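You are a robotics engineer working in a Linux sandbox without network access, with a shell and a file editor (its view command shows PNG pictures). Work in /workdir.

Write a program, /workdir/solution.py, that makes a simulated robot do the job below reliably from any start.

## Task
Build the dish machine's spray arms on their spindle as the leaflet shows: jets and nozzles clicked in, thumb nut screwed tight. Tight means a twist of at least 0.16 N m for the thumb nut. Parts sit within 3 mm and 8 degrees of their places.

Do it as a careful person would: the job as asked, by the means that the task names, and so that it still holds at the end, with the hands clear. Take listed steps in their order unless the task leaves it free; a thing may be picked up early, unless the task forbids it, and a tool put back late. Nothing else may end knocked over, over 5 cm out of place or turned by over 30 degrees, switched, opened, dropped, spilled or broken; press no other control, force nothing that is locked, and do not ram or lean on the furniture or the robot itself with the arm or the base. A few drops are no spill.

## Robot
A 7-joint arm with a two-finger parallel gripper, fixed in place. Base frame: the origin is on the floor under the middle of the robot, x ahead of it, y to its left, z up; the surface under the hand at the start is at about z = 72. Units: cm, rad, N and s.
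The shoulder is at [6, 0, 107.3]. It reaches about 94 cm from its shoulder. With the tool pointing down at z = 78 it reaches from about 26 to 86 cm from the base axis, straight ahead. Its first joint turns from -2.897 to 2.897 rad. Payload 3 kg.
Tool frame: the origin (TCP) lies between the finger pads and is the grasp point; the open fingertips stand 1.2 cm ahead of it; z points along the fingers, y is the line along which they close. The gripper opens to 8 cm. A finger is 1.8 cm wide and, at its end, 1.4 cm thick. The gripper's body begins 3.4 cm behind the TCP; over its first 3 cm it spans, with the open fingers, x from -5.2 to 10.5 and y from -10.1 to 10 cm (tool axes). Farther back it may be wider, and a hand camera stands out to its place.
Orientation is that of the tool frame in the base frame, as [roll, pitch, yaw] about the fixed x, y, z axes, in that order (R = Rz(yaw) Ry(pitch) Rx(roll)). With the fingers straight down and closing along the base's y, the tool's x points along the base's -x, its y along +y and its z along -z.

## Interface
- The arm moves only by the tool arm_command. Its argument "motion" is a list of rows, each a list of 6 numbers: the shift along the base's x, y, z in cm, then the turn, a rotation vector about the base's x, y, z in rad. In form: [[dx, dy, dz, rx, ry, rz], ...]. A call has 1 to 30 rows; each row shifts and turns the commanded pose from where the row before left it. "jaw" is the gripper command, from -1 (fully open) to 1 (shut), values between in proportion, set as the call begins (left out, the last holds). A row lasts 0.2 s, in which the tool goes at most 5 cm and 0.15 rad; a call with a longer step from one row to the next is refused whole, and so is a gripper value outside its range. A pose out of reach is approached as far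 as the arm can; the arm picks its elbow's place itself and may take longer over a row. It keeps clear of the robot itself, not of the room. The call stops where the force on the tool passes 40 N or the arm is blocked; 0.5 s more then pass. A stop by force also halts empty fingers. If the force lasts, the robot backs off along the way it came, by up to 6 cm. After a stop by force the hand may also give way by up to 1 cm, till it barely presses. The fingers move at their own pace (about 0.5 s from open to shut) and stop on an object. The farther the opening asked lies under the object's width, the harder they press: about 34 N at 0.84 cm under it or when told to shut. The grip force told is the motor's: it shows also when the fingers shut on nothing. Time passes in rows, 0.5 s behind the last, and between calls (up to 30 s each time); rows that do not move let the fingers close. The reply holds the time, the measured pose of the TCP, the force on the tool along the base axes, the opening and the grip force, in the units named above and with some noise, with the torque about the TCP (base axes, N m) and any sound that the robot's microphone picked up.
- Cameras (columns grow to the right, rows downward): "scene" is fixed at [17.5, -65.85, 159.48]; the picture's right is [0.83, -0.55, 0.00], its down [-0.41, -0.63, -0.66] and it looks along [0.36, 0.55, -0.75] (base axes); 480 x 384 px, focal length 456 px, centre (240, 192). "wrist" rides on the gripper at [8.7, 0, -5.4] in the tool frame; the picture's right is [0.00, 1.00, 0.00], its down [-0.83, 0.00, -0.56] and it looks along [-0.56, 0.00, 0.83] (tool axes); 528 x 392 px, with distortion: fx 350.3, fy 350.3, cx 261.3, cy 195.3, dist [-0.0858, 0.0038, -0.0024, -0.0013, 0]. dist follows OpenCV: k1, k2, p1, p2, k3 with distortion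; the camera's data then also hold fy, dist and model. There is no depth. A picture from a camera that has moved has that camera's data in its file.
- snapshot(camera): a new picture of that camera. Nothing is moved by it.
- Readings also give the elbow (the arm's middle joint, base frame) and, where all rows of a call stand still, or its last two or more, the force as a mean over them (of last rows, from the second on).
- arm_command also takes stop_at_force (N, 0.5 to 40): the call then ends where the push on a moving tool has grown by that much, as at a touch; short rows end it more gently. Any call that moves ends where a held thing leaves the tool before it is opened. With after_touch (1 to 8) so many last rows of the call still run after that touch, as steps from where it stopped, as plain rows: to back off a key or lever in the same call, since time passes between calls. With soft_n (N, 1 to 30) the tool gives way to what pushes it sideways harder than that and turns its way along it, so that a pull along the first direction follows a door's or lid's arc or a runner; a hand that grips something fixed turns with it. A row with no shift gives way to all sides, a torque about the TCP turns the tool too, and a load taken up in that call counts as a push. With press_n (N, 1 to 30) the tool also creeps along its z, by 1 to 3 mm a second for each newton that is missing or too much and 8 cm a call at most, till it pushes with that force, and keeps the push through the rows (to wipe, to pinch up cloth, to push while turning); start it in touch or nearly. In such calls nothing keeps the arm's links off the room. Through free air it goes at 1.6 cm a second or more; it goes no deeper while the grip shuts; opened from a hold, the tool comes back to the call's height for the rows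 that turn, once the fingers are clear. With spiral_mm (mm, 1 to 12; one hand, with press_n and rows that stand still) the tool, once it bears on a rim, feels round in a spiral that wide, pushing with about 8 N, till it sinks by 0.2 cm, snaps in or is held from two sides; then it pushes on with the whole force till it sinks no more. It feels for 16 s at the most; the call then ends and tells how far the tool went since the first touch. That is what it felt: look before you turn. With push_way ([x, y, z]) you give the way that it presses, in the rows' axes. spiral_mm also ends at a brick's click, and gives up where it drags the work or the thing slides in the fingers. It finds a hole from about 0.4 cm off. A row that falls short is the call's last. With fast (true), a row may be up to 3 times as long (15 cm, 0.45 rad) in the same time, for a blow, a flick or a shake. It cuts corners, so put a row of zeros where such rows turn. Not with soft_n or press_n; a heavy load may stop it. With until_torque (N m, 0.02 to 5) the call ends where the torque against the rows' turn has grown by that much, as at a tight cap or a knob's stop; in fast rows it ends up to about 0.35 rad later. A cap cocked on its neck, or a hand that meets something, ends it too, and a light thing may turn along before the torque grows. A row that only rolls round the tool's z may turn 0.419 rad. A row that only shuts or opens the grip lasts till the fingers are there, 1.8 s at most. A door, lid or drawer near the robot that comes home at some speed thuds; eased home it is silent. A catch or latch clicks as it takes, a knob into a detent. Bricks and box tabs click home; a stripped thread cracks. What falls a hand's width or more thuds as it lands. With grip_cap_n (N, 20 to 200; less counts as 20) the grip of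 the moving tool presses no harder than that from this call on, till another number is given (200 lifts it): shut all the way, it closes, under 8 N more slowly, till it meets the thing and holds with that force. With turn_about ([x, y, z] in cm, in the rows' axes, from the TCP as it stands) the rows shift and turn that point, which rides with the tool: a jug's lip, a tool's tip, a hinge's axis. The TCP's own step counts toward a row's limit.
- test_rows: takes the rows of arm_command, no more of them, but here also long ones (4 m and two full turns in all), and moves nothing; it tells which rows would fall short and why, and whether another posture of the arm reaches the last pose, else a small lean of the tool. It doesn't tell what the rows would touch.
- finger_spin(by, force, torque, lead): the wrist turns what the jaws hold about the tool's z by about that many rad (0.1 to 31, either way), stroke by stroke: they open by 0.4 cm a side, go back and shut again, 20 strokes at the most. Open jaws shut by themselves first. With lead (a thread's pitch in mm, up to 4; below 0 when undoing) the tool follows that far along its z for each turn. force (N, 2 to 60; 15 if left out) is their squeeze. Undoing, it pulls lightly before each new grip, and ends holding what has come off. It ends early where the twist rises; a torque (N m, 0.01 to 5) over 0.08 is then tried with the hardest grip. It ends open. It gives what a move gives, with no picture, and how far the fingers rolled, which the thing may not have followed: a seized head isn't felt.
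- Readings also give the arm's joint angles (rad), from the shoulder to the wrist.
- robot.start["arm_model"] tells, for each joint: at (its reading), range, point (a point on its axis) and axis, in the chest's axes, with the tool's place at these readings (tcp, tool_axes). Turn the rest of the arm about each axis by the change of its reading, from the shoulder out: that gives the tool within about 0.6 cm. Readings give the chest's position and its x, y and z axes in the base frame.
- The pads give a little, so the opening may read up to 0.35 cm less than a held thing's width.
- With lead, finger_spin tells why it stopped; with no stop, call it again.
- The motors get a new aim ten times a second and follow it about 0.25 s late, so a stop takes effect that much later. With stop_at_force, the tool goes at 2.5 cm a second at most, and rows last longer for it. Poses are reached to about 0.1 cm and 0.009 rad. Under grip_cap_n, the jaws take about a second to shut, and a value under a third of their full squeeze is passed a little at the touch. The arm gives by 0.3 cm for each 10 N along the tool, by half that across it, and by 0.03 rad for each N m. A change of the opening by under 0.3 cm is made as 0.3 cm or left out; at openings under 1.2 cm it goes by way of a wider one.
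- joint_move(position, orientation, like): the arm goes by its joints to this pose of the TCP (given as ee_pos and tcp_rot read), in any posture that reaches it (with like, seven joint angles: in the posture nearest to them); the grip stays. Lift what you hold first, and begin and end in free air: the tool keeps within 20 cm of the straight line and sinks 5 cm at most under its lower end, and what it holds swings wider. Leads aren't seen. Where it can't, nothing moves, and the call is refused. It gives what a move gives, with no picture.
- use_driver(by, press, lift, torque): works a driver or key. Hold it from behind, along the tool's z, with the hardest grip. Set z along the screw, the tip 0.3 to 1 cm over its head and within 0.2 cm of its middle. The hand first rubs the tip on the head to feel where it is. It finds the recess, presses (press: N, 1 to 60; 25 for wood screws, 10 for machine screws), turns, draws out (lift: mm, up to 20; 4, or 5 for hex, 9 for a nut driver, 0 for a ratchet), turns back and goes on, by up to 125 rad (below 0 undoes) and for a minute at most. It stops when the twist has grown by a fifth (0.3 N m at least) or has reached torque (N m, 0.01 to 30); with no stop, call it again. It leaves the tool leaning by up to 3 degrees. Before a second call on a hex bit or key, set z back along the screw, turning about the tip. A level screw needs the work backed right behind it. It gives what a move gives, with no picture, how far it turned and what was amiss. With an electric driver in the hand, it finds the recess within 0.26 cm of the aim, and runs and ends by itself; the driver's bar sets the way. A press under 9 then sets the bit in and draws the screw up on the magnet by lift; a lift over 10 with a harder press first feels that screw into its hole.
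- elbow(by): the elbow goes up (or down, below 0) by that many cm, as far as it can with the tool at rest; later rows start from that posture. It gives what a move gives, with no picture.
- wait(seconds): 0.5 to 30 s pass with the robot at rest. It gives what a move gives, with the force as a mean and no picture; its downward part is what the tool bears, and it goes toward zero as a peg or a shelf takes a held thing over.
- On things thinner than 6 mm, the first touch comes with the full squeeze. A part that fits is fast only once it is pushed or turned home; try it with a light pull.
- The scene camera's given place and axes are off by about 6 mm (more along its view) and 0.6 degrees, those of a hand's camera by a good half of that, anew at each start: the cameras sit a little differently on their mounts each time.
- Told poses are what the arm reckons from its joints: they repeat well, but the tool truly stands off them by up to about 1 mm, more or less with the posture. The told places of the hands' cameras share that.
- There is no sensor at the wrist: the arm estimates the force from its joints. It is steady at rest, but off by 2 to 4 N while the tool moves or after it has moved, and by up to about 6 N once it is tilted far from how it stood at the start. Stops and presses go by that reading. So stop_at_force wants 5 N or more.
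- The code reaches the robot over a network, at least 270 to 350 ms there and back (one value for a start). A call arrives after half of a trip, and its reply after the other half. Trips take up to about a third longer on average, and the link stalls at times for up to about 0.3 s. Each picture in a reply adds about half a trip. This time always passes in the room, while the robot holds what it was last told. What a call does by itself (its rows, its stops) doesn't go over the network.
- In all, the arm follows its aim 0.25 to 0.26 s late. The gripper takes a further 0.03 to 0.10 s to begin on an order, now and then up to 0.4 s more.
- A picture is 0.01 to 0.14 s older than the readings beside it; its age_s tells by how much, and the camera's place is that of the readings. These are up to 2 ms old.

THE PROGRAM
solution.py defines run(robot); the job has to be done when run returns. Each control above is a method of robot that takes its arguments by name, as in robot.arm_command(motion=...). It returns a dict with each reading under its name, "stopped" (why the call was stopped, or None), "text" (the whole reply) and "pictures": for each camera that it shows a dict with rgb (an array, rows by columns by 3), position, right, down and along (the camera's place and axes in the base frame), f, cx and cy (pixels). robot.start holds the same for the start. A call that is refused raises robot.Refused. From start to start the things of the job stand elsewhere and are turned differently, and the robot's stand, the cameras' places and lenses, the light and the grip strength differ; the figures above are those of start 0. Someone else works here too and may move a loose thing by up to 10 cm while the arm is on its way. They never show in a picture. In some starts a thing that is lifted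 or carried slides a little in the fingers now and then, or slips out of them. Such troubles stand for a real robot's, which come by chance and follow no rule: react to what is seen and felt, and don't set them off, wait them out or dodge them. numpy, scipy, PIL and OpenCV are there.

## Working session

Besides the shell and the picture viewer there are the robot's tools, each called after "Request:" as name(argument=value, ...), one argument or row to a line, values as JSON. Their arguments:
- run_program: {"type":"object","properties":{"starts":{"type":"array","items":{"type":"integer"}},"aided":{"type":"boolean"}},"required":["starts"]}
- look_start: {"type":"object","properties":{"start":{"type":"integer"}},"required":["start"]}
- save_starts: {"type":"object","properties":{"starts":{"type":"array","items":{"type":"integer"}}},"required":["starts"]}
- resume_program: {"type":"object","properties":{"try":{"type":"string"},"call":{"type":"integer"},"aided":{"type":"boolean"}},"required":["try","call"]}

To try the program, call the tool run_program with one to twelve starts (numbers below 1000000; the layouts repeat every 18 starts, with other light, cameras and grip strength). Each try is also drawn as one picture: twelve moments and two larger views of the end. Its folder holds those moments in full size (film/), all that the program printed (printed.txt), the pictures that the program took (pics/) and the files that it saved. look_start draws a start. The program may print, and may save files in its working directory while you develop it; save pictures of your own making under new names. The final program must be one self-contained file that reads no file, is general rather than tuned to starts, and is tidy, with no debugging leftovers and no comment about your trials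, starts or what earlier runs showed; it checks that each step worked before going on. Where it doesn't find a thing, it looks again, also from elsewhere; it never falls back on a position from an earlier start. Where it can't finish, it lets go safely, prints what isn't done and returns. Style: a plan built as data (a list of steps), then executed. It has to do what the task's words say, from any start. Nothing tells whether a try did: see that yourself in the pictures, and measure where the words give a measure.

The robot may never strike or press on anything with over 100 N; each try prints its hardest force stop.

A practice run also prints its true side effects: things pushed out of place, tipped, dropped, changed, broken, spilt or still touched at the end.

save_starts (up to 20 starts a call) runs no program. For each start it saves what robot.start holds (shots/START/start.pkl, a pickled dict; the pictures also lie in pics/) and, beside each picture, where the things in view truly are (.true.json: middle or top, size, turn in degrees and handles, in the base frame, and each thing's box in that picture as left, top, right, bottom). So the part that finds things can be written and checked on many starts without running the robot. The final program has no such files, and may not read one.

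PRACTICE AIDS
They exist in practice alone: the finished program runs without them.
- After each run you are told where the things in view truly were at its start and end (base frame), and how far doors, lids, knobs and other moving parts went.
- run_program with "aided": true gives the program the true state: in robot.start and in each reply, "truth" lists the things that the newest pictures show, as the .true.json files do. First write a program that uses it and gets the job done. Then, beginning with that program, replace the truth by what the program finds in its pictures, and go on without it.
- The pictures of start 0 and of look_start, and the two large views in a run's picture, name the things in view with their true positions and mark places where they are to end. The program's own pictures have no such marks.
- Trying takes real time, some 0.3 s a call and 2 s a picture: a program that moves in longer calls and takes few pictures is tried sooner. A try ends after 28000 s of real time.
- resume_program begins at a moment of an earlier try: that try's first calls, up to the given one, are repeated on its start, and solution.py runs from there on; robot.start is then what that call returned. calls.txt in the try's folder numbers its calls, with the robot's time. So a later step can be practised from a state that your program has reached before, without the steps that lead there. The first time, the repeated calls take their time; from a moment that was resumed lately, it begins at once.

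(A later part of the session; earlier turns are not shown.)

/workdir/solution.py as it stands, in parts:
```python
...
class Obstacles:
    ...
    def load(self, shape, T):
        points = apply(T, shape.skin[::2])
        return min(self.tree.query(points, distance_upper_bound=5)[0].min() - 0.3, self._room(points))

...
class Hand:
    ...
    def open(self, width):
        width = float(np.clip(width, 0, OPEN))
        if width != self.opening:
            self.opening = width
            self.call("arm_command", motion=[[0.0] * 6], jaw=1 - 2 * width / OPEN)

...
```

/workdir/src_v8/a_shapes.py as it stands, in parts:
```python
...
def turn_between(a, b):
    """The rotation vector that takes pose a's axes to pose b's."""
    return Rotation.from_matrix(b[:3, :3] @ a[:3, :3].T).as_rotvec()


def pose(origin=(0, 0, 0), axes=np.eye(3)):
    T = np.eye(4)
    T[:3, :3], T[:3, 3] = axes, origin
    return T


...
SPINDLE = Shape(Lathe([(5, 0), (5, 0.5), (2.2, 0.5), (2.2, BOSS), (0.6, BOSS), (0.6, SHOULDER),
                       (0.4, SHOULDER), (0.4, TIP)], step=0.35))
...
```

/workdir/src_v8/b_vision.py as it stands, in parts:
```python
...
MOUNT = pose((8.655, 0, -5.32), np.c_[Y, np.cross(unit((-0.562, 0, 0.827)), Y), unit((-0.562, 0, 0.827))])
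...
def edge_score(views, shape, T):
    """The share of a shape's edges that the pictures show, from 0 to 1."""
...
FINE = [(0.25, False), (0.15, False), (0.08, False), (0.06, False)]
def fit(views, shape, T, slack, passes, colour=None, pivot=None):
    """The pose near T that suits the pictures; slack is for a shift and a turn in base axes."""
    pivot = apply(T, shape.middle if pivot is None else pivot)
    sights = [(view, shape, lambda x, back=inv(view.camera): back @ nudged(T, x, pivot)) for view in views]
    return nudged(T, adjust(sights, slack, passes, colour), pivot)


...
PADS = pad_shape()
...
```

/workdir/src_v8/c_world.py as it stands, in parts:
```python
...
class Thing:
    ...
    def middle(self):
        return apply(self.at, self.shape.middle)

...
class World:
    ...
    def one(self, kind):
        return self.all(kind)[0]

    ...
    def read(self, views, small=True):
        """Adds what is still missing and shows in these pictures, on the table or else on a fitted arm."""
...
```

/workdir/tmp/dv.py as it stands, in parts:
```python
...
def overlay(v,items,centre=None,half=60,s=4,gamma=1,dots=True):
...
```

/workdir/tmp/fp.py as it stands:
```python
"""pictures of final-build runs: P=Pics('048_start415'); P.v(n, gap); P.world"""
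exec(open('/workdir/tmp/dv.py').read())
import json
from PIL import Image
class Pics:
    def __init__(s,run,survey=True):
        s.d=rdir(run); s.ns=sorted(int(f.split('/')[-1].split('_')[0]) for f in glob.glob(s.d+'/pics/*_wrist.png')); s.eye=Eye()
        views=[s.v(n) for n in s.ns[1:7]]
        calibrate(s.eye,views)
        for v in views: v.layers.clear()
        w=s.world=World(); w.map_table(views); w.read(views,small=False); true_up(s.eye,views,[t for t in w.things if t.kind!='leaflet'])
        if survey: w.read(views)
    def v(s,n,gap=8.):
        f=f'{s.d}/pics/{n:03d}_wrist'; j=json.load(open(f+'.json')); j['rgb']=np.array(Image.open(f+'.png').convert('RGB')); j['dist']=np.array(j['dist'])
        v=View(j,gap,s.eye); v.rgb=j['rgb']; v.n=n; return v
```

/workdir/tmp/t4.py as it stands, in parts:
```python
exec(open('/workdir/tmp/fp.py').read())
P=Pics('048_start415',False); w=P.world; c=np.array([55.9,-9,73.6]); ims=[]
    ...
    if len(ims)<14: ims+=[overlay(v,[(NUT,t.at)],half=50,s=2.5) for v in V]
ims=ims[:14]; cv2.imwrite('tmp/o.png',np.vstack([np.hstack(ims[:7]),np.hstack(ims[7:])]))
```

Request:
run_program(
  starts=[424,425,426,427,428,429,430,431,432,433,434,435],
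)

```text
start 424: the program ran to its end; ended at 1647 s after 676 calls; force stops 0; side effects: none; picture: runs/055_start424/film.png
truly, at the start (base frame, cm): arm bearing middle [47.5, 74.9, 72.5], turned -6.0 degrees; wash arm middle [19.1, 62.9, 73.2], turned 45.0 degrees; arm spacer middle [23.1, 56.3, 73.1], turned 13.0 degrees; rinse arm middle [56.0, 35.7, 73.0], turned -179.0 degrees; thrust washer middle [78.7, 20.7, 74.8], turned -45.0 degrees; red jet middle [40.5, 40.1, 73.0], turned -55.0 degrees; blue jet middle [43.9, 65.3, 73.0], turned 14.0 degrees; blue jet middle [51.4, 62.6, 73.0], turned -40.0 degrees; red jet middle [55.9, 55.6, 73.0], turned -113.0 degrees; rinse nozzle middle [79.8, 31.5, 72.7], turned -38.0 degrees; rinse nozzle middle [84.8, 32.3, 72.7], turned 14.0 degrees; rinse nozzle middle [67.5, 43.5, 72.7], turned -103.0 degrees; rinse nozzle middle [76.0, 7.7, 72.7], turned -133.0 degrees; thumb nut middle [73.7, 31.2, 73.4], turned -117.0 degrees
truly, at the end (base frame, cm): arm bearing middle [58.4, 42.8, 76.0], turned -103.0 degrees; wash arm middle [58.4, 42.8, 77.7], turned -44.0 degrees; arm spacer middle [58.4, 42.8, 80.0], turned -89.0 degrees; rinse arm middle [58.4, 42.8, 82.1], turned -133.0 degrees; thrust washer middle [58.4, 42.8, 83.3], turned -79.0 degrees; red jet middle [67.3, 34.1, 78.6], turned -109.0 degrees; blue jet middle [63.0, 38.3, 78.6], turned -135.0 degrees; blue jet middle [53.7, 47.4, 78.6], turned -155.0 degrees; red jet middle [49.5, 51.6, 78.6], turned 148.0 degrees; rinse nozzle middle [65.9, 50.8, 82.9], turned 111.0 degrees; rinse nozzle middle [62.2, 46.8, 82.8], turned 128.0 degrees; rinse nozzle middle [50.8, 34.8, 82.9], turned -122.0 degrees; rinse nozzle middle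 [54.6, 38.8, 82.9], turned 136.0 degrees; thumb nut middle [58.3, 42.8, 84.4], turned -74.0 degrees; nozzle rack middle [73.9, 21.5, 73.3], turned -45.0 degrees; spray arm leaflet middle [77.2, 58.5, 85.3], turned -46.0 degrees
Hitch: the red jet is not where it was
Hitch: the nut is not where it was
Hitch: the nut is not where it was
The spray arms are built.

start 425: the program ran to its end; ended at 1635 s after 698 calls; force stops 0; side effects: none; picture: runs/055_start425/film.png
truly, at the start (base frame, cm): arm bearing middle [85.6, -2.3, 72.5], turned 83.0 degrees; wash arm middle [82.9, 28.6, 73.2], turned -110.0 degrees; arm spacer middle [67.7, 8.8, 75.0], turned -5.0 degrees; rinse arm middle [84.6, -28.6, 73.0], turned -67.0 degrees; thrust washer middle [67.0, -33.9, 74.8], turned -101.0 degrees; red jet middle [90.4, 1.0, 73.0], turned 86.0 degrees; blue jet middle [61.4, 35.4, 73.0], turned 43.0 degrees; blue jet middle [71.9, 32.0, 73.0], turned -27.0 degrees; red jet middle [59.3, 3.5, 73.0], turned -142.0 degrees; rinse nozzle middle [73.5, 4.6, 72.7], turned 148.0 degrees; rinse nozzle middle [69.6, -12.7, 72.7], turned 104.0 degrees; rinse nozzle middle [61.7, -8.7, 72.7], turned -26.0 degrees; rinse nozzle middle [69.7, -38.8, 72.7], turned 86.0 degrees; thumb nut middle [80.9, -25.4, 73.2], turned 6.0 degrees; nozzle rack middle [65.0, -29.5, 73.3], turned -101.0 degrees
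truly, at the end (base frame, cm): arm bearing middle [76.5, -6.0, 76.0], turned 145.0 degrees; wash arm middle [76.5, -6.0, 77.7], turned 89.0 degrees; arm spacer middle [76.5, -6.0, 80.0], turned 17.0 degrees; rinse arm middle [76.5, -6.1, 82.1], turned -180.0 degrees; thrust washer middle [76.5, -6.1, 83.3], turned -121.0 degrees; red jet middle [76.3, -18.5, 78.6], turned 25.0 degrees; blue jet middle [76.7, 0.5, 78.6], turned -1.0 degrees; blue jet middle [76.4, -12.5, 78.6], turned -1.0 degrees; red jet middle [76.8, 6.5, 78.6], turned 6.0 degrees; rinse nozzle middle [65.5, -6.1, 82.9], turned -168.0 degrees; rinse nozzle middle [87.5, -6.0, 82.9], turned 98.0 degrees; rinse nozzle middle [82.0, -6.0, 83.0], turned 99.0 degrees; rinse nozzle middle [71.0, -6.1, 82.9], turned 26.0 degrees; thumb nut middle [76.5, -6.0, 84.4], turned 52.0 degrees; nozzle rack middle [65.0, -29.5, 73.3], turned -101.0 degrees; jet rack middle [64.3, 17.3, 73.2], turned -88.0 degrees
Hitch: there is no way to grip the spacer
The spray arms are built.

start 426: the program ran to its end; ended at 1673 s after 685 calls; force stops 0; side effects: none; picture: runs/055_start426/film.png
truly, at the start (base frame, cm): arm bearing middle [57.3, 42.1, 74.4], turned -72.0 degrees; wash arm middle [75.8, 35.2, 73.2], turned 92.0 degrees; arm spacer middle [59.8, 15.3, 73.1], turned 14.0 degrees; rinse arm middle [75.4, -7.6, 73.0], turned -84.0 degrees; thrust washer middle [62.1, -17.0, 74.8], turned -87.0 degrees; red jet middle [44.6, 26.8, 73.0], turned -112.0 degrees; blue jet middle [54.7, 53.2, 73.0], turned 132.0 degrees; blue jet middle [69.8, 52.1, 73.0], turned 76.0 degrees; red jet middle [39.9, 33.1, 73.0], turned 25.0 degrees; rinse nozzle middle [54.7, 0.3, 72.7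], turned -126.0 degrees; rinse nozzle middle [82.3, 10.9, 72.7], turned -131.0 degrees; rinse nozzle middle [54.6, -27.0, 72.7], turned 13.0 degrees; rinse nozzle middle [71.2, 10.0, 72.7], turned -111.0 degrees; thumb nut middle [51.8, -17.5, 72.8], turned -29.0 degrees; nozzle rack middle [59.1, -13.1, 73.3], turned -87.0 degrees
truly, at the end (base frame, cm): wash arm middle [66.5, 14.0, 77.7], turned -179.0 degrees; arm spacer middle [66.5, 13.9, 80.0], turned 59.0 degrees; rinse arm middle [66.4, 14.0, 82.1], turned 88.0 degrees; thrust washer middle [66.4, 14.0, 83.3], turned -24.0 degrees; red jet middle [54.0, 13.9, 78.6], turned 146.0 degrees; blue jet middle [60.0, 13.9, 78.6], turned -89.0 degrees; blue jet middle [73.0, 14.1, 78.6], turned 131.0 degrees; red jet middle [79.0, 14.1, 78.6], turned -52.0 degrees; rinse nozzle middle [66.8, 25.0, 82.9], turned 141.0 degrees; rinse nozzle middle [66.1, 3.0, 82.9], turned 163.0 degrees; rinse nozzle middle [66.6, 19.5, 82.9], turned 87.0 degrees; rinse nozzle middle [66.3, 8.5, 82.9], turned 102.0 degrees; thumb nut middle [66.5, 14.0, 84.4], turned -7.0 degrees; nozzle rack middle [59.1, -13.1, 73.3], turned -87.0 degrees; spray arm leaflet middle [96.7, 16.4, 85.3], turned -90.0 degrees; jet rack middle [61.1, 35.9, 73.2], turned -86.0 degrees
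Hitch: the arm did not get through: stopped in row 21: the held thing left the tool; the commanded pose is now the measured one
Hitch: the arm did not get through: stopped in row 4: the held thing left the tool; the commanded pose is now the measured one
Hitch: the blue jet is not where it was
Hitch: the arm did not get through: stopped in row 22: the held thing left the tool; the commanded pose is now the measured one
The spray arms are built.

start 427: the program ran to its end; ended at 1434 s after 591 calls; force stops 0; side effects: none; picture: runs/055_start427/film.png
truly, at the start (base frame, cm): arm bearing middle [40.3, 43.0, 72.5], turned 28.0 degrees; wash arm middle [36.9, 78.5, 73.2], turned 120.0 degrees; arm spacer middle [56.2, 43.8, 73.1], turned -166.0 degrees; rinse arm middle [72.2, 43.6, 73.0], turned 131.0 degrees; thrust washer middle [71.6, 27.8, 74.8], turned -45.0 degrees; red jet middle [24.8, 57.3, 73.0], turned -64.0 degrees; blue jet middle [11.7, 59.3, 73.0], turned -167.0 degrees; blue jet middle [50.6, 31.6, 73.0], turned 7.0 degrees; red jet middle [53.7, 60.2, 73.0], turned 15.0 degrees; rinse nozzle middle [57.2, 54.7, 72.7], turned -120.0 degrees; rinse nozzle middle [43.8, 36.2, 72.7], turned 54.0 degrees; rinse nozzle middle [50.6, 38.9, 72.7], turned -132.0 degrees; rinse nozzle middle [60.5, 24.1, 72.7], turned 156.0 degrees; thumb nut middle [60.8, 58.0, 72.8], turned 17.0 degrees; nozzle rack middle [66.8, 28.6, 73.3], turned -45.0 degrees
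truly, at the end (base frame, cm): wash arm middle [51.3, 49.9, 77.7], turned 136.0 degrees; arm spacer middle [51.3, 49.9, 80.0], turned 133.0 degrees; rinse arm middle [51.3, 49.9, 82.1], turned -132.0 degrees; thrust washer middle [51.2, 49.9, 83.3], turned -80.0 degrees; red jet middle [42.3, 58.5, 78.6], turned 136.0 degrees; blue jet middle [56.0, 45.4, 78.6], turned -133.0 degrees; blue jet middle [46.6, 54.4, 78.6], turned -135.0 degrees; red jet middle [60.4, 41.3, 78.6], turned -133.0 degrees; rinse nozzle middle [43.9, 41.8, 82.9], turned -120.0 degrees; rinse nozzle middle [47.6, 45.8, 82.9], turned 139.0 degrees; rinse nozzle middle [58.7, 58.0, 82.9], turned 107.0 degrees; rinse nozzle middle [55.0, 54.0, 82.9], turned 59.0 degrees; thumb nut middle [51.3, 49.8, 84.4], turned 32.0 degrees; jet rack middle [30.1, 65.4, 73.2], turned -45.0 degrees; spray arm leaflet middle [66.8, 75.3, 85.3], turned -45.0 degrees; nozzle rack middle [66.8, 28.6, 73.3], turned -45.0 degrees
The spray arms are built.

start 428: the program ran to its end; ended at 1522 s after 649 calls; force stops 0; side effects: none; picture: runs/055_start428/film.png
truly, at the start (base frame, cm): arm bearing middle [48.5, 14.0, 72.5], turned 1.0 degrees; wash arm middle [72.7, 19.4, 73.2], turned -84.0 degrees; arm spacer middle [55.3, 2.8, 73.1], turned 157.0 degrees; rinse arm middle [64.6, -28.9, 73.0], turned -84.0 degrees; thrust washer middle [52.9, -37.1, 74.8], turned -91.0 degrees; red jet middle [43.3, 11.0, 73.0], turned -171.0 degrees; blue jet middle [65.0, 4.5, 73.0], turned -69.0 degrees; blue jet middle [45.7, 26.1, 73.0], turned -24.0 degrees; red jet middle [51.5, -10.7, 73.0], turned 162.0 degrees; rinse nozzle middle [77.1, -20.2, 72.7], turned -142.0 degrees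; rinse nozzle middle [73.2, -19.9, 72.7], turned 42.0 degrees; rinse nozzle middle [58.9, -46.4, 72.7], turned -164.0 degrees; rinse nozzle middle [49.7, -16.3, 72.7], turned 136.0 degrees; thumb nut middle [71.9, -4.0, 72.8], turned -162.0 degrees; nozzle rack middle [50.1, -33.1, 73.3], turned -91.0 degrees
truly, at the end (base frame, cm): wash arm middle [61.5, -6.0, 77.7], turned -90.0 degrees; arm spacer middle [61.5, -6.0, 80.0], turned -165.0 degrees; rinse arm middle [61.5, -6.0, 82.1], turned -1.0 degrees; thrust washer middle [61.5, -5.9, 83.3], turned -4.0 degrees; red jet middle [61.5, -18.5, 78.6], turned -15.0 degrees; blue jet middle [61.5, -12.5, 78.6], turned 178.0 degrees; blue jet middle [61.5, 0.5, 78.6], turned -179.0 degrees; red jet middle [61.5, 6.5, 78.6], turned 116.0 degrees; rinse nozzle middle [50.5, -5.8, 82.9], turned 155.0 degrees; rinse nozzle middle [56.0, -5.9, 82.9], turned -62.0 degrees; rinse nozzle middle [72.4, -6.1, 83.0], turned -44.0 degrees; rinse nozzle middle [66.9, -6.0, 82.9], turned -69.0 degrees; thumb nut middle [61.5, -6.0, 84.4], turned -143.0 degrees; nozzle rack middle [50.1, -33.1, 73.3], turned -91.0 degrees; spray arm leaflet middle [90.6, -13.9, 85.3], turned -91.0 degrees; jet rack middle [57.5, 20.0, 73.2], turned -90.0 degrees
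Hitch: the red jet is not where it was
The spray arms are built.

start 429: the program ran to its end; ended at 1364 s after 577 calls; force stops 0; side effects: none; picture: runs/055_start429/film.png
truly, at the start (base frame, cm): arm bearing middle [46.3, 8.1, 73.5], turned -125.0 degrees; wash arm middle [70.4, 23.5, 73.2], turned -103.0 degrees; arm spacer middle [80.5, 26.0, 73.1], turned -60.0 degrees; rinse arm middle [78.8, -19.5, 73.0], turned 90.0 degrees; thrust washer middle [66.4, -35.0, 74.8], turned -87.0 degrees; red jet middle [58.2, 33.3, 73.0], turned -153.0 degrees; blue jet middle [78.8, 1.4, 73.0], turned -135.0 degrees; blue jet middle [49.2, -2.7, 73.0], turned -149.0 degrees; red jet middle [61.5, 1.9, 73.0], turned 85.0 degrees; rinse nozzle middle [62.2, -17.7, 72.7], turned -80.0 degrees; rinse nozzle middle [53.7, -28.3, 72.7], turned 93.0 degrees; rinse nozzle middle [67.0, -13.2, 72.7], turned 142.0 degrees; rinse nozzle middle [65.9, -45.3, 72.7], turned -19.0 degrees; thumb nut middle [73.9, -39.3, 72.8], turned -28.0 degrees; nozzle rack middle [63.4, -31.1, 73.3], turned -87.0 degrees
truly, at the end (base frame, cm): wash arm middle [66.4, -6.0, 77.7], turned -91.0 degrees; arm spacer middle [66.5, -6.0, 80.0], turned -112.0 degrees; rinse arm middle [66.5, -6.0, 82.1], turned 179.0 degrees; thrust washer middle [66.5, -6.0, 83.3], turned 3.0 degrees; red jet middle [66.3, -18.5, 78.6], turned -30.0 degrees; blue jet middle [66.4, -12.5, 78.6], turned 166.0 degrees; blue jet middle [66.5, 0.5, 78.6], turned 178.0 degrees; red jet middle [66.6, 6.5, 78.6], turned -161.0 degrees; rinse nozzle middle [71.9, -6.1, 82.9], turned -103.0 degrees; rinse nozzle middle [61.0, -5.8, 82.9], turned -83.0 degrees; rinse nozzle middle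 [77.5, -6.2, 82.9], turned -32.0 degrees; rinse nozzle middle [55.5, -5.7, 82.9], turned 152.0 degrees; thumb nut middle [66.5, -6.0, 84.4], turned 0.0 degrees; nozzle rack middle [63.4, -31.1, 73.3], turned -87.0 degrees; jet rack middle [52.9, 11.7, 73.2], turned -88.0 degrees; spray arm leaflet middle [95.6, -3.7, 85.3], turned -87.0 degrees
Hitch: the arm did not get through: stopped in row 13: the held thing left the tool; the commanded pose is now the measured one
Hitch: the arm did not get through: stopped in row 12: the held thing left the tool; the commanded pose is now the measured one
The spray arms are built.

start 430: the program ran to its end; ended at 1653 s after 709 calls; force stops 0; side effects: none; picture: runs/055_start430/film.png
truly, at the start (base frame, cm): arm bearing middle [69.6, -9.7, 72.8], turned -160.0 degrees; wash arm middle [82.2, 13.0, 73.2], turned 78.0 degrees; arm spacer middle [65.9, -4.9, 73.1], turned 101.0 degrees; rinse arm middle [81.2, -45.2, 73.0], turned -117.0 degrees; thrust washer middle [68.6, -49.1, 74.8], turned -89.0 degrees; red jet middle [61.9, -11.0, 73.0], turned -22.0 degrees; blue jet middle [84.8, -14.2, 73.0], turned -123.0 degrees; blue jet middle [73.5, 25.3, 73.0], turned -167.0 degrees; red jet middle [77.9, -8.6, 73.0], turned -96.0 degrees; rinse nozzle middle [55.8, -34.9, 72.7], turned -74.0 degrees; rinse nozzle middle [85.5, -21.3, 72.7], turned 54.0 degrees; rinse nozzle middle [81.6, -25.0, 72.7], turned 134.0 degrees; rinse nozzle middle [73.6, -20.0, 73.3], turned 34.0 degrees; thumb nut middle [75.3, -30.6, 72.8], turned -3.0 degrees
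truly, at the end (base frame, cm): wash arm middle [71.6, -16.0, 77.7], turned 89.0 degrees; arm spacer middle [71.5, -16.0, 80.0], turned 168.0 degrees; rinse arm middle [71.5, -16.0, 82.1], turned -178.0 degrees; thrust washer middle [71.5, -16.0, 83.3], turned 31.0 degrees; red jet middle [71.4, -28.5, 78.6], turned -144.0 degrees; blue jet middle [71.6, -9.5, 78.6], turned -159.0 degrees; blue jet middle [71.5, -22.5, 78.6], turned -180.0 degrees; red jet middle [71.7, -3.5, 78.6], turned -153.0 degrees; rinse nozzle middle [77.0, -15.9, 82.9], turned -82.0 degrees; rinse nozzle middle [60.5, -16.3, 83.0], turned 163.0 degrees; rinse nozzle middle [66.0, -16.1, 82.9], turned 56.0 degrees; rinse nozzle middle [82.5, -15.7, 82.9], turned 114.0 degrees; thumb nut middle [71.5, -16.0, 84.4], turned -18.0 degrees; nozzle rack middle [65.7, -45.1, 73.3], turned -89.0 degrees; spray arm leaflet middle [102.3, -17.3, 85.3], turned -90.0 degrees
Hitch: the arm did not get through: stopped in row 5: the held thing left the tool; the commanded pose is now the measured one
Hitch: the nozzle is not where it was
The spray arms are built.

start 431: the program ran to its end; ended at 1575 s after 659 calls; force stops 1, the hardest at 40 N; side effects: none; picture: runs/055_start431/film.png
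truly, at the start (base frame, cm): arm bearing middle [30.6, 61.7, 74.4], turned 13.0 degrees; wash arm middle [41.2, 74.1, 73.2], turned -53.0 degrees; arm spacer middle [61.8, 51.7, 73.1], turned 14.0 degrees; rinse arm middle [77.7, 36.1, 73.0], turned 124.0 degrees; thrust washer middle [71.6, 27.8, 74.8], turned -45.0 degrees; red jet middle [10.7, 65.2, 73.0], turned -70.0 degrees; blue jet middle [38.4, 48.3, 73.0], turned -89.0 degrees; blue jet middle [47.6, 38.6, 73.0], turned 109.0 degrees; red jet middle [24.0, 43.8, 73.0], turned -85.0 degrees; rinse nozzle middle [77.8, 20.8, 72.7], turned -57.0 degrees; rinse nozzle middle [42.0, 50.9, 72.7], turned 113.0 degrees; rinse nozzle middle [54.8, 35.5, 72.7], turned -55.0 degrees; rinse nozzle middle [54.0, 30.4, 72.7], turned 19.0 degrees; thumb nut middle [57.9, 45.7, 72.8], turned 159.0 degrees
truly, at the end (base frame, cm): wash arm middle [51.3, 49.9, 77.7], turned -44.0 degrees; arm spacer middle [51.3, 49.9, 80.0], turned -61.0 degrees; rinse arm middle [51.2, 49.8, 82.1], turned -134.0 degrees; thrust washer middle [51.3, 49.9, 83.3], turned -72.0 degrees; red jet middle [60.2, 41.1, 78.6], turned -135.0 degrees; blue jet middle [46.7, 54.5, 78.6], turned -176.0 degrees; blue jet middle [55.9, 45.3, 78.6], turned -152.0 degrees; red jet middle [42.4, 58.7, 78.6], turned 126.0 degrees; rinse nozzle middle [55.1, 53.8, 82.9], turned 136.0 degrees; rinse nozzle middle [43.6, 42.0, 82.9], turned -122.0 degrees; rinse nozzle middle [58.9, 57.7, 82.9], turned 116.0 degrees; rinse nozzle middle [47.4, 45.9, 82.9], turned 128.0 degrees; thumb nut middle [51.3, 49.8, 84.4], turned -158.0 degrees; jet rack middle [30.8, 65.2, 73.2], turned -42.0 degrees; nozzle rack middle [66.8, 28.6, 73.3], turned -45.0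 degrees; spray arm leaflet middle [75.5, 66.9, 85.3], turned -41.0 degrees
Hitch: the blue jet is not where it was
Hitch: the arm did not get through: stopped in row 9: the held thing left the tool; the commanded pose is now the measured one
The spray arms are built.

start 432: the program ran to its end; ended at 901 s after 431 calls; force stops 0; side effects: none; picture: runs/055_start432/film.png
truly, at the start (base frame, cm): arm bearing middle [52.3, 11.9, 72.5], turned 104.0 degrees; wash arm middle [76.1, 16.5, 73.2], turned -74.0 degrees; arm spacer middle [71.1, -13.4, 73.4], turned 20.0 degrees; rinse arm middle [79.2, -28.4, 73.0], turned -82.0 degrees; thrust washer middle [65.8, -40.5, 74.8], turned -92.0 degrees; red jet middle [59.2, -0.4, 73.0], turned 99.0 degrees; blue jet middle [69.6, -17.7, 73.0], turned -134.0 degrees; blue jet middle [51.2, -6.9, 73.0], turned 3.0 degrees; red jet middle [37.7, 20.1, 73.0], turned 179.0 degrees; rinse nozzle middle [82.7, -10.7, 72.7], turned -169.0 degrees; rinse nozzle middle [51.7, -25.4, 72.7], turned 150.0 degrees; rinse nozzle middle [55.8, -46.4, 72.7], turned 25.0 degrees; rinse nozzle middle [69.4, -48.0, 72.7], turned 120.0 degrees; thumb nut middle [86.5, -31.5, 72.8], turned -93.0 degrees; jet rack middle [60.8, 21.8, 73.2], turned -97.0 degrees
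truly, at the end (base frame, cm): arm bearing middle [66.5, -6.0, 76.0], turned 66.0 degrees; wash arm middle [55.1, 45.9, 73.2], turned 179.0 degrees; arm spacer middle [40.6, -22.6, 73.1], turned -74.0 degrees; thrust washer middle [65.8, -40.5, 74.8], turned -92.0 degrees; red jet middle [46.4, -34.1, 73.1], turned -120.0 degrees; blue jet middle [69.6, -17.7, 73.0], turned -134.0 degrees; blue jet middle [38.3, -43.3, 73.1], turned -150.0 degrees; red jet middle [37.7, 20.1, 73.0], turned 179.0 degrees; rinse nozzle middle [47.2, 35.2, 72.8], turned -60.0 degrees; rinse nozzle middle [49.4, -26.1, 72.8], turned 60.0 degrees; rinse nozzle middle [55.8, -46.4, 72.7], turned 25.0 degrees; rinse nozzle middle [69.4, -48.0, 72.7], turned 120.0 degrees; thumb nut middle [86.5, -31.5, 72.8], turned -93.0 degrees; jet rack middle [60.8, 21.8, 73.2], turned -97.0 degrees
Hitch: the nut is not where it was
Hitch: the bearing caught on the spindle
Hitch: the bearing caught on the spindle
Hitch: the wash arm caught on the spindle
Hitch: the wash arm caught on the spindle
Hitch: the wash arm caught on the spindle
Hitch: the wash arm caught on the spindle
Hitch: the wash arm caught on the spindle
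Hitch: the wash arm caught on the spindle
Hitch: the wash arm caught on the spindle
Hitch: the wash arm caught on the spindle
Not done: wash arm on the spindle; first blue jet in an inner socket; first red jet in an outer socket; second red jet in an outer socket; second blue jet in an inner socket; spacer on the spindle; rinse arm on the spindle; first nozzle in the rinse arm; second nozzle in the rinse arm; third nozzle in the rinse arm; fourth nozzle in the rinse arm; washer on the spindle; arms crossed; thumb nut screwed tight; arms still crossed

start 433: the program ran to its end; ended at 1523 s after 641 calls; force stops 0; side effects: none; picture: runs/055_start433/film.png
truly, at the start (base frame, cm): arm bearing middle [44.2, -31.8, 74.4], turned -48.0 degrees; wash arm middle [64.1, -45.9, 73.2], turned 59.0 degrees; arm spacer middle [34.9, -40.8, 73.1], turned 50.0 degrees; rinse arm middle [29.8, -79.0, 73.0], turned -108.0 degrees; thrust washer middle [17.3, -63.5, 74.8], turned -127.0 degrees; red jet middle [61.9, -30.4, 73.0], turned 113.0 degrees; blue jet middle [28.7, -41.4, 73.0], turned 79.0 degrees; blue jet middle [38.8, -43.2, 73.0], turned 39.0 degrees; red jet middle [43.3, -50.0, 73.0], turned 47.0 degrees; rinse nozzle middle [41.3, -57.7, 73.3], turned 116.0 degrees; rinse nozzle middle [44.7, -61.6, 72.7], turned -147.0 degrees; rinse nozzle middle [7.0, -77.5, 72.7], turned 15.0 degrees; rinse nozzle middle [31.8, -61.4, 72.7], turned 10.0 degrees; thumb nut middle [34.6, -51.2, 72.9], turned 12.0 degrees; nozzle rack middle [17.4, -58.6, 73.3], turned -127.0 degrees
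truly, at the end (base frame, cm): wash arm middle [39.2, -54.8, 77.7], turned 46.0 degrees; arm spacer middle [39.2, -54.7, 80.0], turned 26.0 degrees; rinse arm middle [39.2, -54.8, 82.1], turned 137.0 degrees; thrust washer middle [39.2, -54.8, 83.3], turned -128.0 degrees; red jet middle [30.5, -63.8, 78.6], turned 151.0 degrees; blue jet middle [43.7, -50.1, 78.6], turned 127.0 degrees; blue jet middle [34.7, -59.4, 78.6], turned 148.0 degrees; red jet middle [47.9, -45.8, 78.6], turned 58.0 degrees; rinse nozzle middle [43.2, -58.6, 82.9], turned -10.0 degrees; rinse nozzle middle [31.3, -47.2, 82.9], turned 99.0 degrees; rinse nozzle middle [35.3, -51.0, 82.9], turned -176.0 degrees; rinse nozzle middle [47.2, -62.4, 82.9], turned 27.0 degrees; thumb nut middle [39.3, -54.8, 84.4], turned 30.0 degrees; nozzle rack middle [17.4, -58.6, 73.3], turned -127.0 degrees; jet rack middle [47.0, -26.7, 73.2], turned -122.0 degrees; spray arm leaflet middle [57.4, -78.9, 85.3], turned -136.0 degrees
Hitch: the arm did not get through: stopped in row 5: the held thing left the tool; the commanded pose is now the measured one
Hitch: the nozzle is not where it was
Hitch: the nozzle missed its socket
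The spray arms are built.

start 434: the program ran to its end; ended at 1503 s after 635 calls; force stops 0; side effects: none; picture: runs/055_start434/film.png
truly, at the start (base frame, cm): arm bearing middle [52.6, 28.2, 72.5], turned -112.0 degrees; wash arm middle [73.4, 14.0, 73.2], turned -89.0 degrees; arm spacer middle [81.5, -1.1, 73.1], turned -102.0 degrees; rinse arm middle [73.4, -36.4, 73.0], turned -92.0 degrees; thrust washer middle [64.7, -43.4, 74.8], turned -67.0 degrees; red jet middle [53.8, -4.2, 73.0], turned -108.0 degrees; blue jet middle [81.1, 19.5, 73.0], turned 87.0 degrees; blue jet middle [63.8, -0.9, 73.0], turned 46.0 degrees; red jet middle [62.5, -22.0, 73.0], turned 46.0 degrees; rinse nozzle middle [57.7, -23.9, 72.7], turned 162.0 degrees; rinse nozzle middle [80.1, -37.3, 72.7], turned -16.0 degrees; rinse nozzle middle [68.4, -17.5, 72.7], turned 12.0 degrees; rinse nozzle middle [74.6, -17.4, 72.7], turned 166.0 degrees; thumb nut middle [74.7, -12.6, 72.8], turned 170.0 degrees
truly, at the end (base frame, cm): wash arm middle [66.6, -11.0, 77.7], turned -90.0 degrees; arm spacer middle [66.5, -11.0, 80.0], turned -77.0 degrees; rinse arm middle [66.5, -11.1, 82.1], turned 0.0 degrees; thrust washer middle [66.5, -11.0, 83.3], turned 16.0 degrees; red jet middle [66.5, -23.5, 78.6], turned -30.0 degrees; blue jet middle [66.5, -17.5, 78.6], turned -177.0 degrees; blue jet middle [66.6, -4.5, 78.6], turned -156.0 degrees; red jet middle [66.6, 1.5, 78.6], turned 161.0 degrees; rinse nozzle middle [72.0, -11.1, 82.9], turned -117.0 degrees; rinse nozzle middle [77.5, -11.2, 83.0], turned -46.0 degrees; rinse nozzle middle [61.0, -11.0, 82.9], turned -16.0 degrees; rinse nozzle middle [55.5, -11.0, 82.9], turned 4.0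 degrees; thumb nut middle [66.5, -11.0, 84.4], turned 150.0 degrees; jet rack middle [62.5, 15.0, 73.2], turned -90.0 degrees; spray arm leaflet middle [95.5, -4.0, 85.3], turned -92.0 degrees
Hitch: the arm did not get through: stopped in row 7: the held thing left the tool; the commanded pose is now the measured one
Hitch: the arm did not get through: stopped in row 7: the held thing left the tool; the commanded pose is now the measured one
The spray arms are built.

start 435: the program ran to its end; ended at 1498 s after 618 calls; force stops 0; side effects: none; picture: runs/055_start435/film.png
truly, at the start (base frame, cm): arm bearing middle [58.3, 24.9, 72.5], turned 139.0 degrees; wash arm middle [72.2, 2.8, 73.2], turned 88.0 degrees; arm spacer middle [57.7, -23.8, 73.1], turned 74.0 degrees; rinse arm middle [65.5, -43.4, 73.0], turned -90.0 degrees; thrust washer middle [51.5, -42.6, 74.8], turned -56.0 degrees; red jet middle [46.2, 8.8, 73.0], turned -165.0 degrees; blue jet middle [42.8, -21.7, 73.0], turned 88.0 degrees; blue jet middle [70.9, -20.8, 73.0], turned 168.0 degrees; red jet middle [47.1, -13.1, 73.0], turned -71.0 degrees; rinse nozzle middle [63.7, -10.6, 72.7], turned 61.0 degrees; rinse nozzle middle [73.2, -50.0, 72.7], turned 151.0 degrees; rinse nozzle middle [52.7, -24.4, 72.7], turned 61.0 degrees; rinse nozzle middle [51.2, -57.6, 72.7], turned 144.0 degrees; thumb nut middle [65.6, -21.9, 72.8], turned -12.0 degrees
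truly, at the end (base frame, cm): wash arm middle [61.4, -16.0, 77.7], turned 90.0 degrees; arm spacer middle [61.5, -15.9, 80.0], turned 142.0 degrees; rinse arm middle [61.5, -15.9, 82.1], turned -2.0 degrees; thrust washer middle [61.5, -15.9, 83.3], turned 41.0 degrees; red jet middle [61.4, -28.5, 78.6], turned -90.0 degrees; blue jet middle [61.4, -22.5, 78.6], turned -169.0 degrees; blue jet middle [61.4, -9.5, 78.6], turned -154.0 degrees; red jet middle [61.4, -3.5, 78.6], turned 127.0 degrees; rinse nozzle middle [56.0, -15.8, 82.9], turned 130.0 degrees; rinse nozzle middle [72.5, -16.2, 82.9], turned -49.0 degrees; rinse nozzle middle [67.0, -16.1, 82.9], turned -67.0 degrees; rinse nozzle middle [50.5, -15.6, 82.9], turned 178.0 degrees; thumb nut middle [61.5, -16.0, 84.4], turned 137.0 degrees; nozzle rack middle [46.9, -40.8, 73.3], turned -56.0 degrees; jet rack middle [57.5, 10.0, 73.2], turned -90.0 degrees; spray arm leaflet middle [90.9, -28.7, 85.3], turned -90.0 degrees
Hitch: the arm did not get through: stopped in row 4: the held thing left the tool; the commanded pose is now the measured one
The spray arms are built.
```

```bash
cd /workdir; export OMP_NUM_THREADS=1 OPENBLAS_NUM_THREADS=1; python - <<'E'
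import glob,json
sn=[int(l.split()[0]) for l in open('runs/055_start432/calls.txt') if 'snapshot' in l]
fs=sorted(glob.glob('runs/055_start432/pics/*_wrist.json'))
for c,f in zip(sn,fs[1:]):
    j=json.load(open(f)); print(c,f.split('/')[-1].split('_')[0],[round(x) for x in j['position']],end=' | ')
E
sed -n 565,612p solution.py
```

```text
2 002 [34, -23, 111] | 4 005 [41, -5, 111] | 6 007 [39, 14, 111] | 8 010 [58, 18, 111] | 10 012 [61, -7, 111] | 12 015 [52, -31, 111] | 14 018 [59, 10, 93] | 16 021 [57, -20, 93] | 19 026 [69, 1, 88] | 21 028 [68, 1, 81] | 26 035 [68, 1, 83] | 29 039 [38, -29, 82] | 36 048 [44, -7, 90] | 38 051 [44, -7, 84] | 43 057 [44, -7, 85] | 45 060 [42, -49, 84] | 52 068 [75, -23, 85] | 54 071 [74, -23, 78] | 59 077 [74, -23, 80] | 61 079 [40, -22, 88] | 68 088 [74, -21, 87] | 70 090 [74, -21, 81] | 75 096 [74, -21, 82] | 77 098 [39, -57, 82] | 84 107 [44, -21, 88] | 86 109 [44, -21, 82] | 91 115 [44, -21, 83] | 94 118 [57, -30, 82] | 101 127 [74, -12, 88] | 103 129 [74, -12, 81] | 108 135 [74, -13, 83] | 113 141 [55, 40, 82] | 120 149 [91, -33, 92] | 125 154 [76, -20, 87] | 127 157 [69, -34, 84] | 130 160 [66, -34, 98] | 132 162 [72, -16, 98] | 135 166 [44, 12, 89] | 137 168 [44, 12, 82] | 142 173 [44, 12, 84] | 144 175 [59, -2, 94] | 163 196 [59, -2, 94] | 182 217 [39, 25, 83] | 189 224 [39, 21, 89] | 191 226 [39, 21, 82] | 196 232 [40, 21, 84] | 198 234 [59, -4, 95] | 213 250 [59, -4, 95] | 216 253 [74, 25, 89] | 218 255 [74, 25, 82] | 223 261 [74, 25, 84] | 225 263 [61, 1, 94] | 244 283 [61, 1, 94] | 263 303 [46, 46, 83] | 270 310 [46, 46, 89] | 272 313 [46, 46, 82] | 277 318 [46, 46, 84] | 279 320 [61, 1, 94] | 298 340 [61, 1, 94] | 317 360 [46, 46, 83] | 324 367 [46, 46, 88] | 326 369 [46, 46, 83] | 331 375 [46, 46, 84] | 333 377 [72, -12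, 94] | 352 397 [72, -12, 94] | 373 418 [64, 46, 83] | 380 426 [63, 46, 90] | 382 428 [62, 46, 84] | 387 433 [63, 46, 85] | 389 435 [72, -12, 95] | 408 455 [72, -12, 95] | 427 475 [63, 46, 84] | def pad_shape():
    rows = [(start + s * (end - start), unit(end - start), out)
            for edge in np.array(PAD_EDGES) for side in (1, -1)
            for start, end, out in [(edge + np.outer((1, 1, 0), Y * OPEN / 2)) * (1, side, 1)]
            for s in np.linspace(0, 1, int(3 + 8 * norm(end - start)))]
    return Shape(Mark(rows), on_fingers=True)


PADS = pad_shape()


def calibrate(eye, views):
    """Finds the camera's true place on the hand, and its colours, from pictures with open fingers."""
    ticks = np.arange(-1.0, 1.01, 0.07)
    shifts = np.stack(np.meshgrid(ticks, ticks, np.arange(-1.3, 1.31, 0.13)), -1).reshape(-1, 1, 3)
    rows, light = PADS.solids[0].rims[::2], np.mean([view.light for view in views], 0)
    inner, outer = [lookup(light, views[0].pixels(apply(inv(MOUNT), rows[:, 0] + k * rows[:, 2]) - shifts))
                    for k in (-0.08, 0.08)]
    rough = MOUNT @ pose(shifts[np.clip(outer - inner, -0.6, 0.6).mean(1).argmax(), 0])
    sights = [(view, PADS, lambda x: inv(nudged(rough, x, np.zeros(3)))) for view in views[:4]]
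    eye.mount = nudged(rough, adjust(sights, [0.3] * 3 + [0.003] * 3, FINE[1:]), np.zeros(3))
    clear = views[0].layer("clear") > 0
    fingers = cv2.erode((~clear).astype("u1"), np.ones((19, 19)), borderValue=0) > 0
    eye.white = np.median([view.chroma[fingers] for view in views], (0, 1))
    ground = np.concatenate([view.chroma[clear][::20] for view in views]) - eye.white
    eye.table = np.median(ground[norm(ground, axis=1) > 0.13], 0)


def true_up(eye, views, things):
    """Refines the camera's turn on its mount, and large things that lie on the table, together."""
    start = eye.mount

    def placed(k, x):
        return nudged(things[k].at, np.r_[x[7 + 3 * k:9 + 3 * k], x[6], 0, 0, x[9 + 3 * k]])
    sights = [(view, PADS, lambda x: inv(nudged(start, x, np.zeros(3)))) for view in views[:4]]
    sights += [(view, thing.shape, lambda x, k=k, view=view:
                inv(view.tool @ nudged(start, x, np.zeros(3))) @ placed(k, x))
               for k, thing in enumerate(things) for view in views if view.shows(thing.middle)[0]]
    x = adjust(sights, [0.1] * 3 + [0.003] * 3 + [0.08] + [0.5, 0.5, 0.05] * len(things), FINE[:3])
    eye.mount = nudged(start, x, np.zeros(3))
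    for k, thing in enumerate(things):
        thing.at = placed(k, x)


# ------------------------------------------------------------------- world

HALF_TURN = pose(axes=spin(Z * math.pi))
TIPPING = 4 * DEG
```

View /workdir/runs/055_start432/film.png

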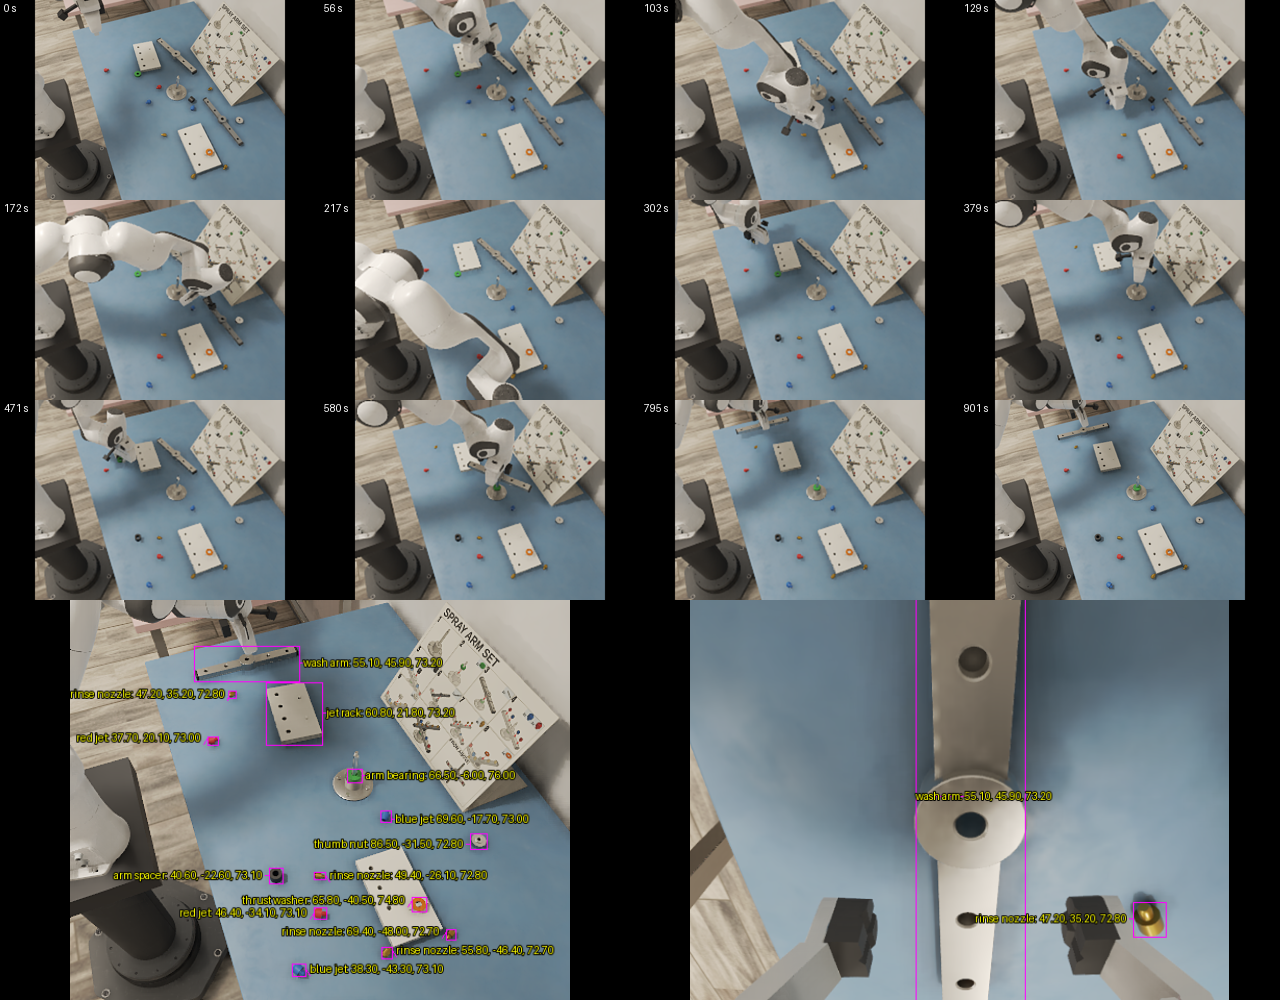

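```bash
cd /workdir; export OMP_NUM_THREADS=1 OPENBLAS_NUM_THREADS=1; cat > tmp/t10.py <<'E'
exec(open('/workdir/tmp/fp.py').read())
P=Pics('055_start432',False); w=P.world; sp=w.one('spindle')
print('mount',(P.eye.mount-MOUNT)[:3,3],turn_between(MOUNT,P.eye.mount)); print([(t.kind,t.middle.round(2),round(t.score,2)) for t in w.things])
V=[P.v(18),P.v(21)]
at=fit(V,SPINDLE,sp.at,[0.5,0.5,0.02,1e-3,1e-3,1e-3],FINE); print(sp.at[:3,3],at[:3,3],edge_score(V,SPINDLE,at))
true=pose((66.47,-6.03,72))
a2=fit(V,SPINDLE,true,[0.5,0.5,0.02,1e-3,1e-3,1e-3],FINE); print(a2[:3,3],edge_score(V,SPINDLE,a2))
ims=[overlay(v,[(SPINDLE,at)],half=110,s=2) for v in V]+[overlay(P.v(n,g),[(SPINDLE,at)],centre=np.array([264,240]),half=110,s=2) for n,g in ((175,3.6),(234,3.6),(263,4.8),(377,4.8))]
ims+=[overlay(P.v(n),[(PADS,P.v(n).tool)],centre=np.array([x,330]),half=55,s=4) for n,x in ((5,130),(5,400))]
cv2.imwrite('tmp/o.png',np.vstack([np.hstack(ims[:4]),np.hstack(ims[4:])]))
E
python tmp/t10.py
```

```text
mount [ 0.461 -0.363 -0.694] [-0.003 -0.     0.006]
[('spindle', array([66.62, -6.06, 78.16]), np.float64(0.7)), ('leaflet', array([96.38, -1.92, 85.02]), np.float64(0.77)), ('rack', array([60.92, 21.69, 72.85]), np.float64(0.8)), ('rack', array([ 63.17, -36.45,  72.83]), np.float64(0.72)), ('wash arm', array([76.23, 16.47, 73.03]), np.float64(0.72)), ('rinse arm', array([ 79.32, -28.55,  72.84]), np.float64(0.79))]
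[66.612 -6.062 71.807] [66.598 -5.887 71.821] 0.44453557638258034
[66.487 -6.058 72.03 ] 0.574552741643129
```

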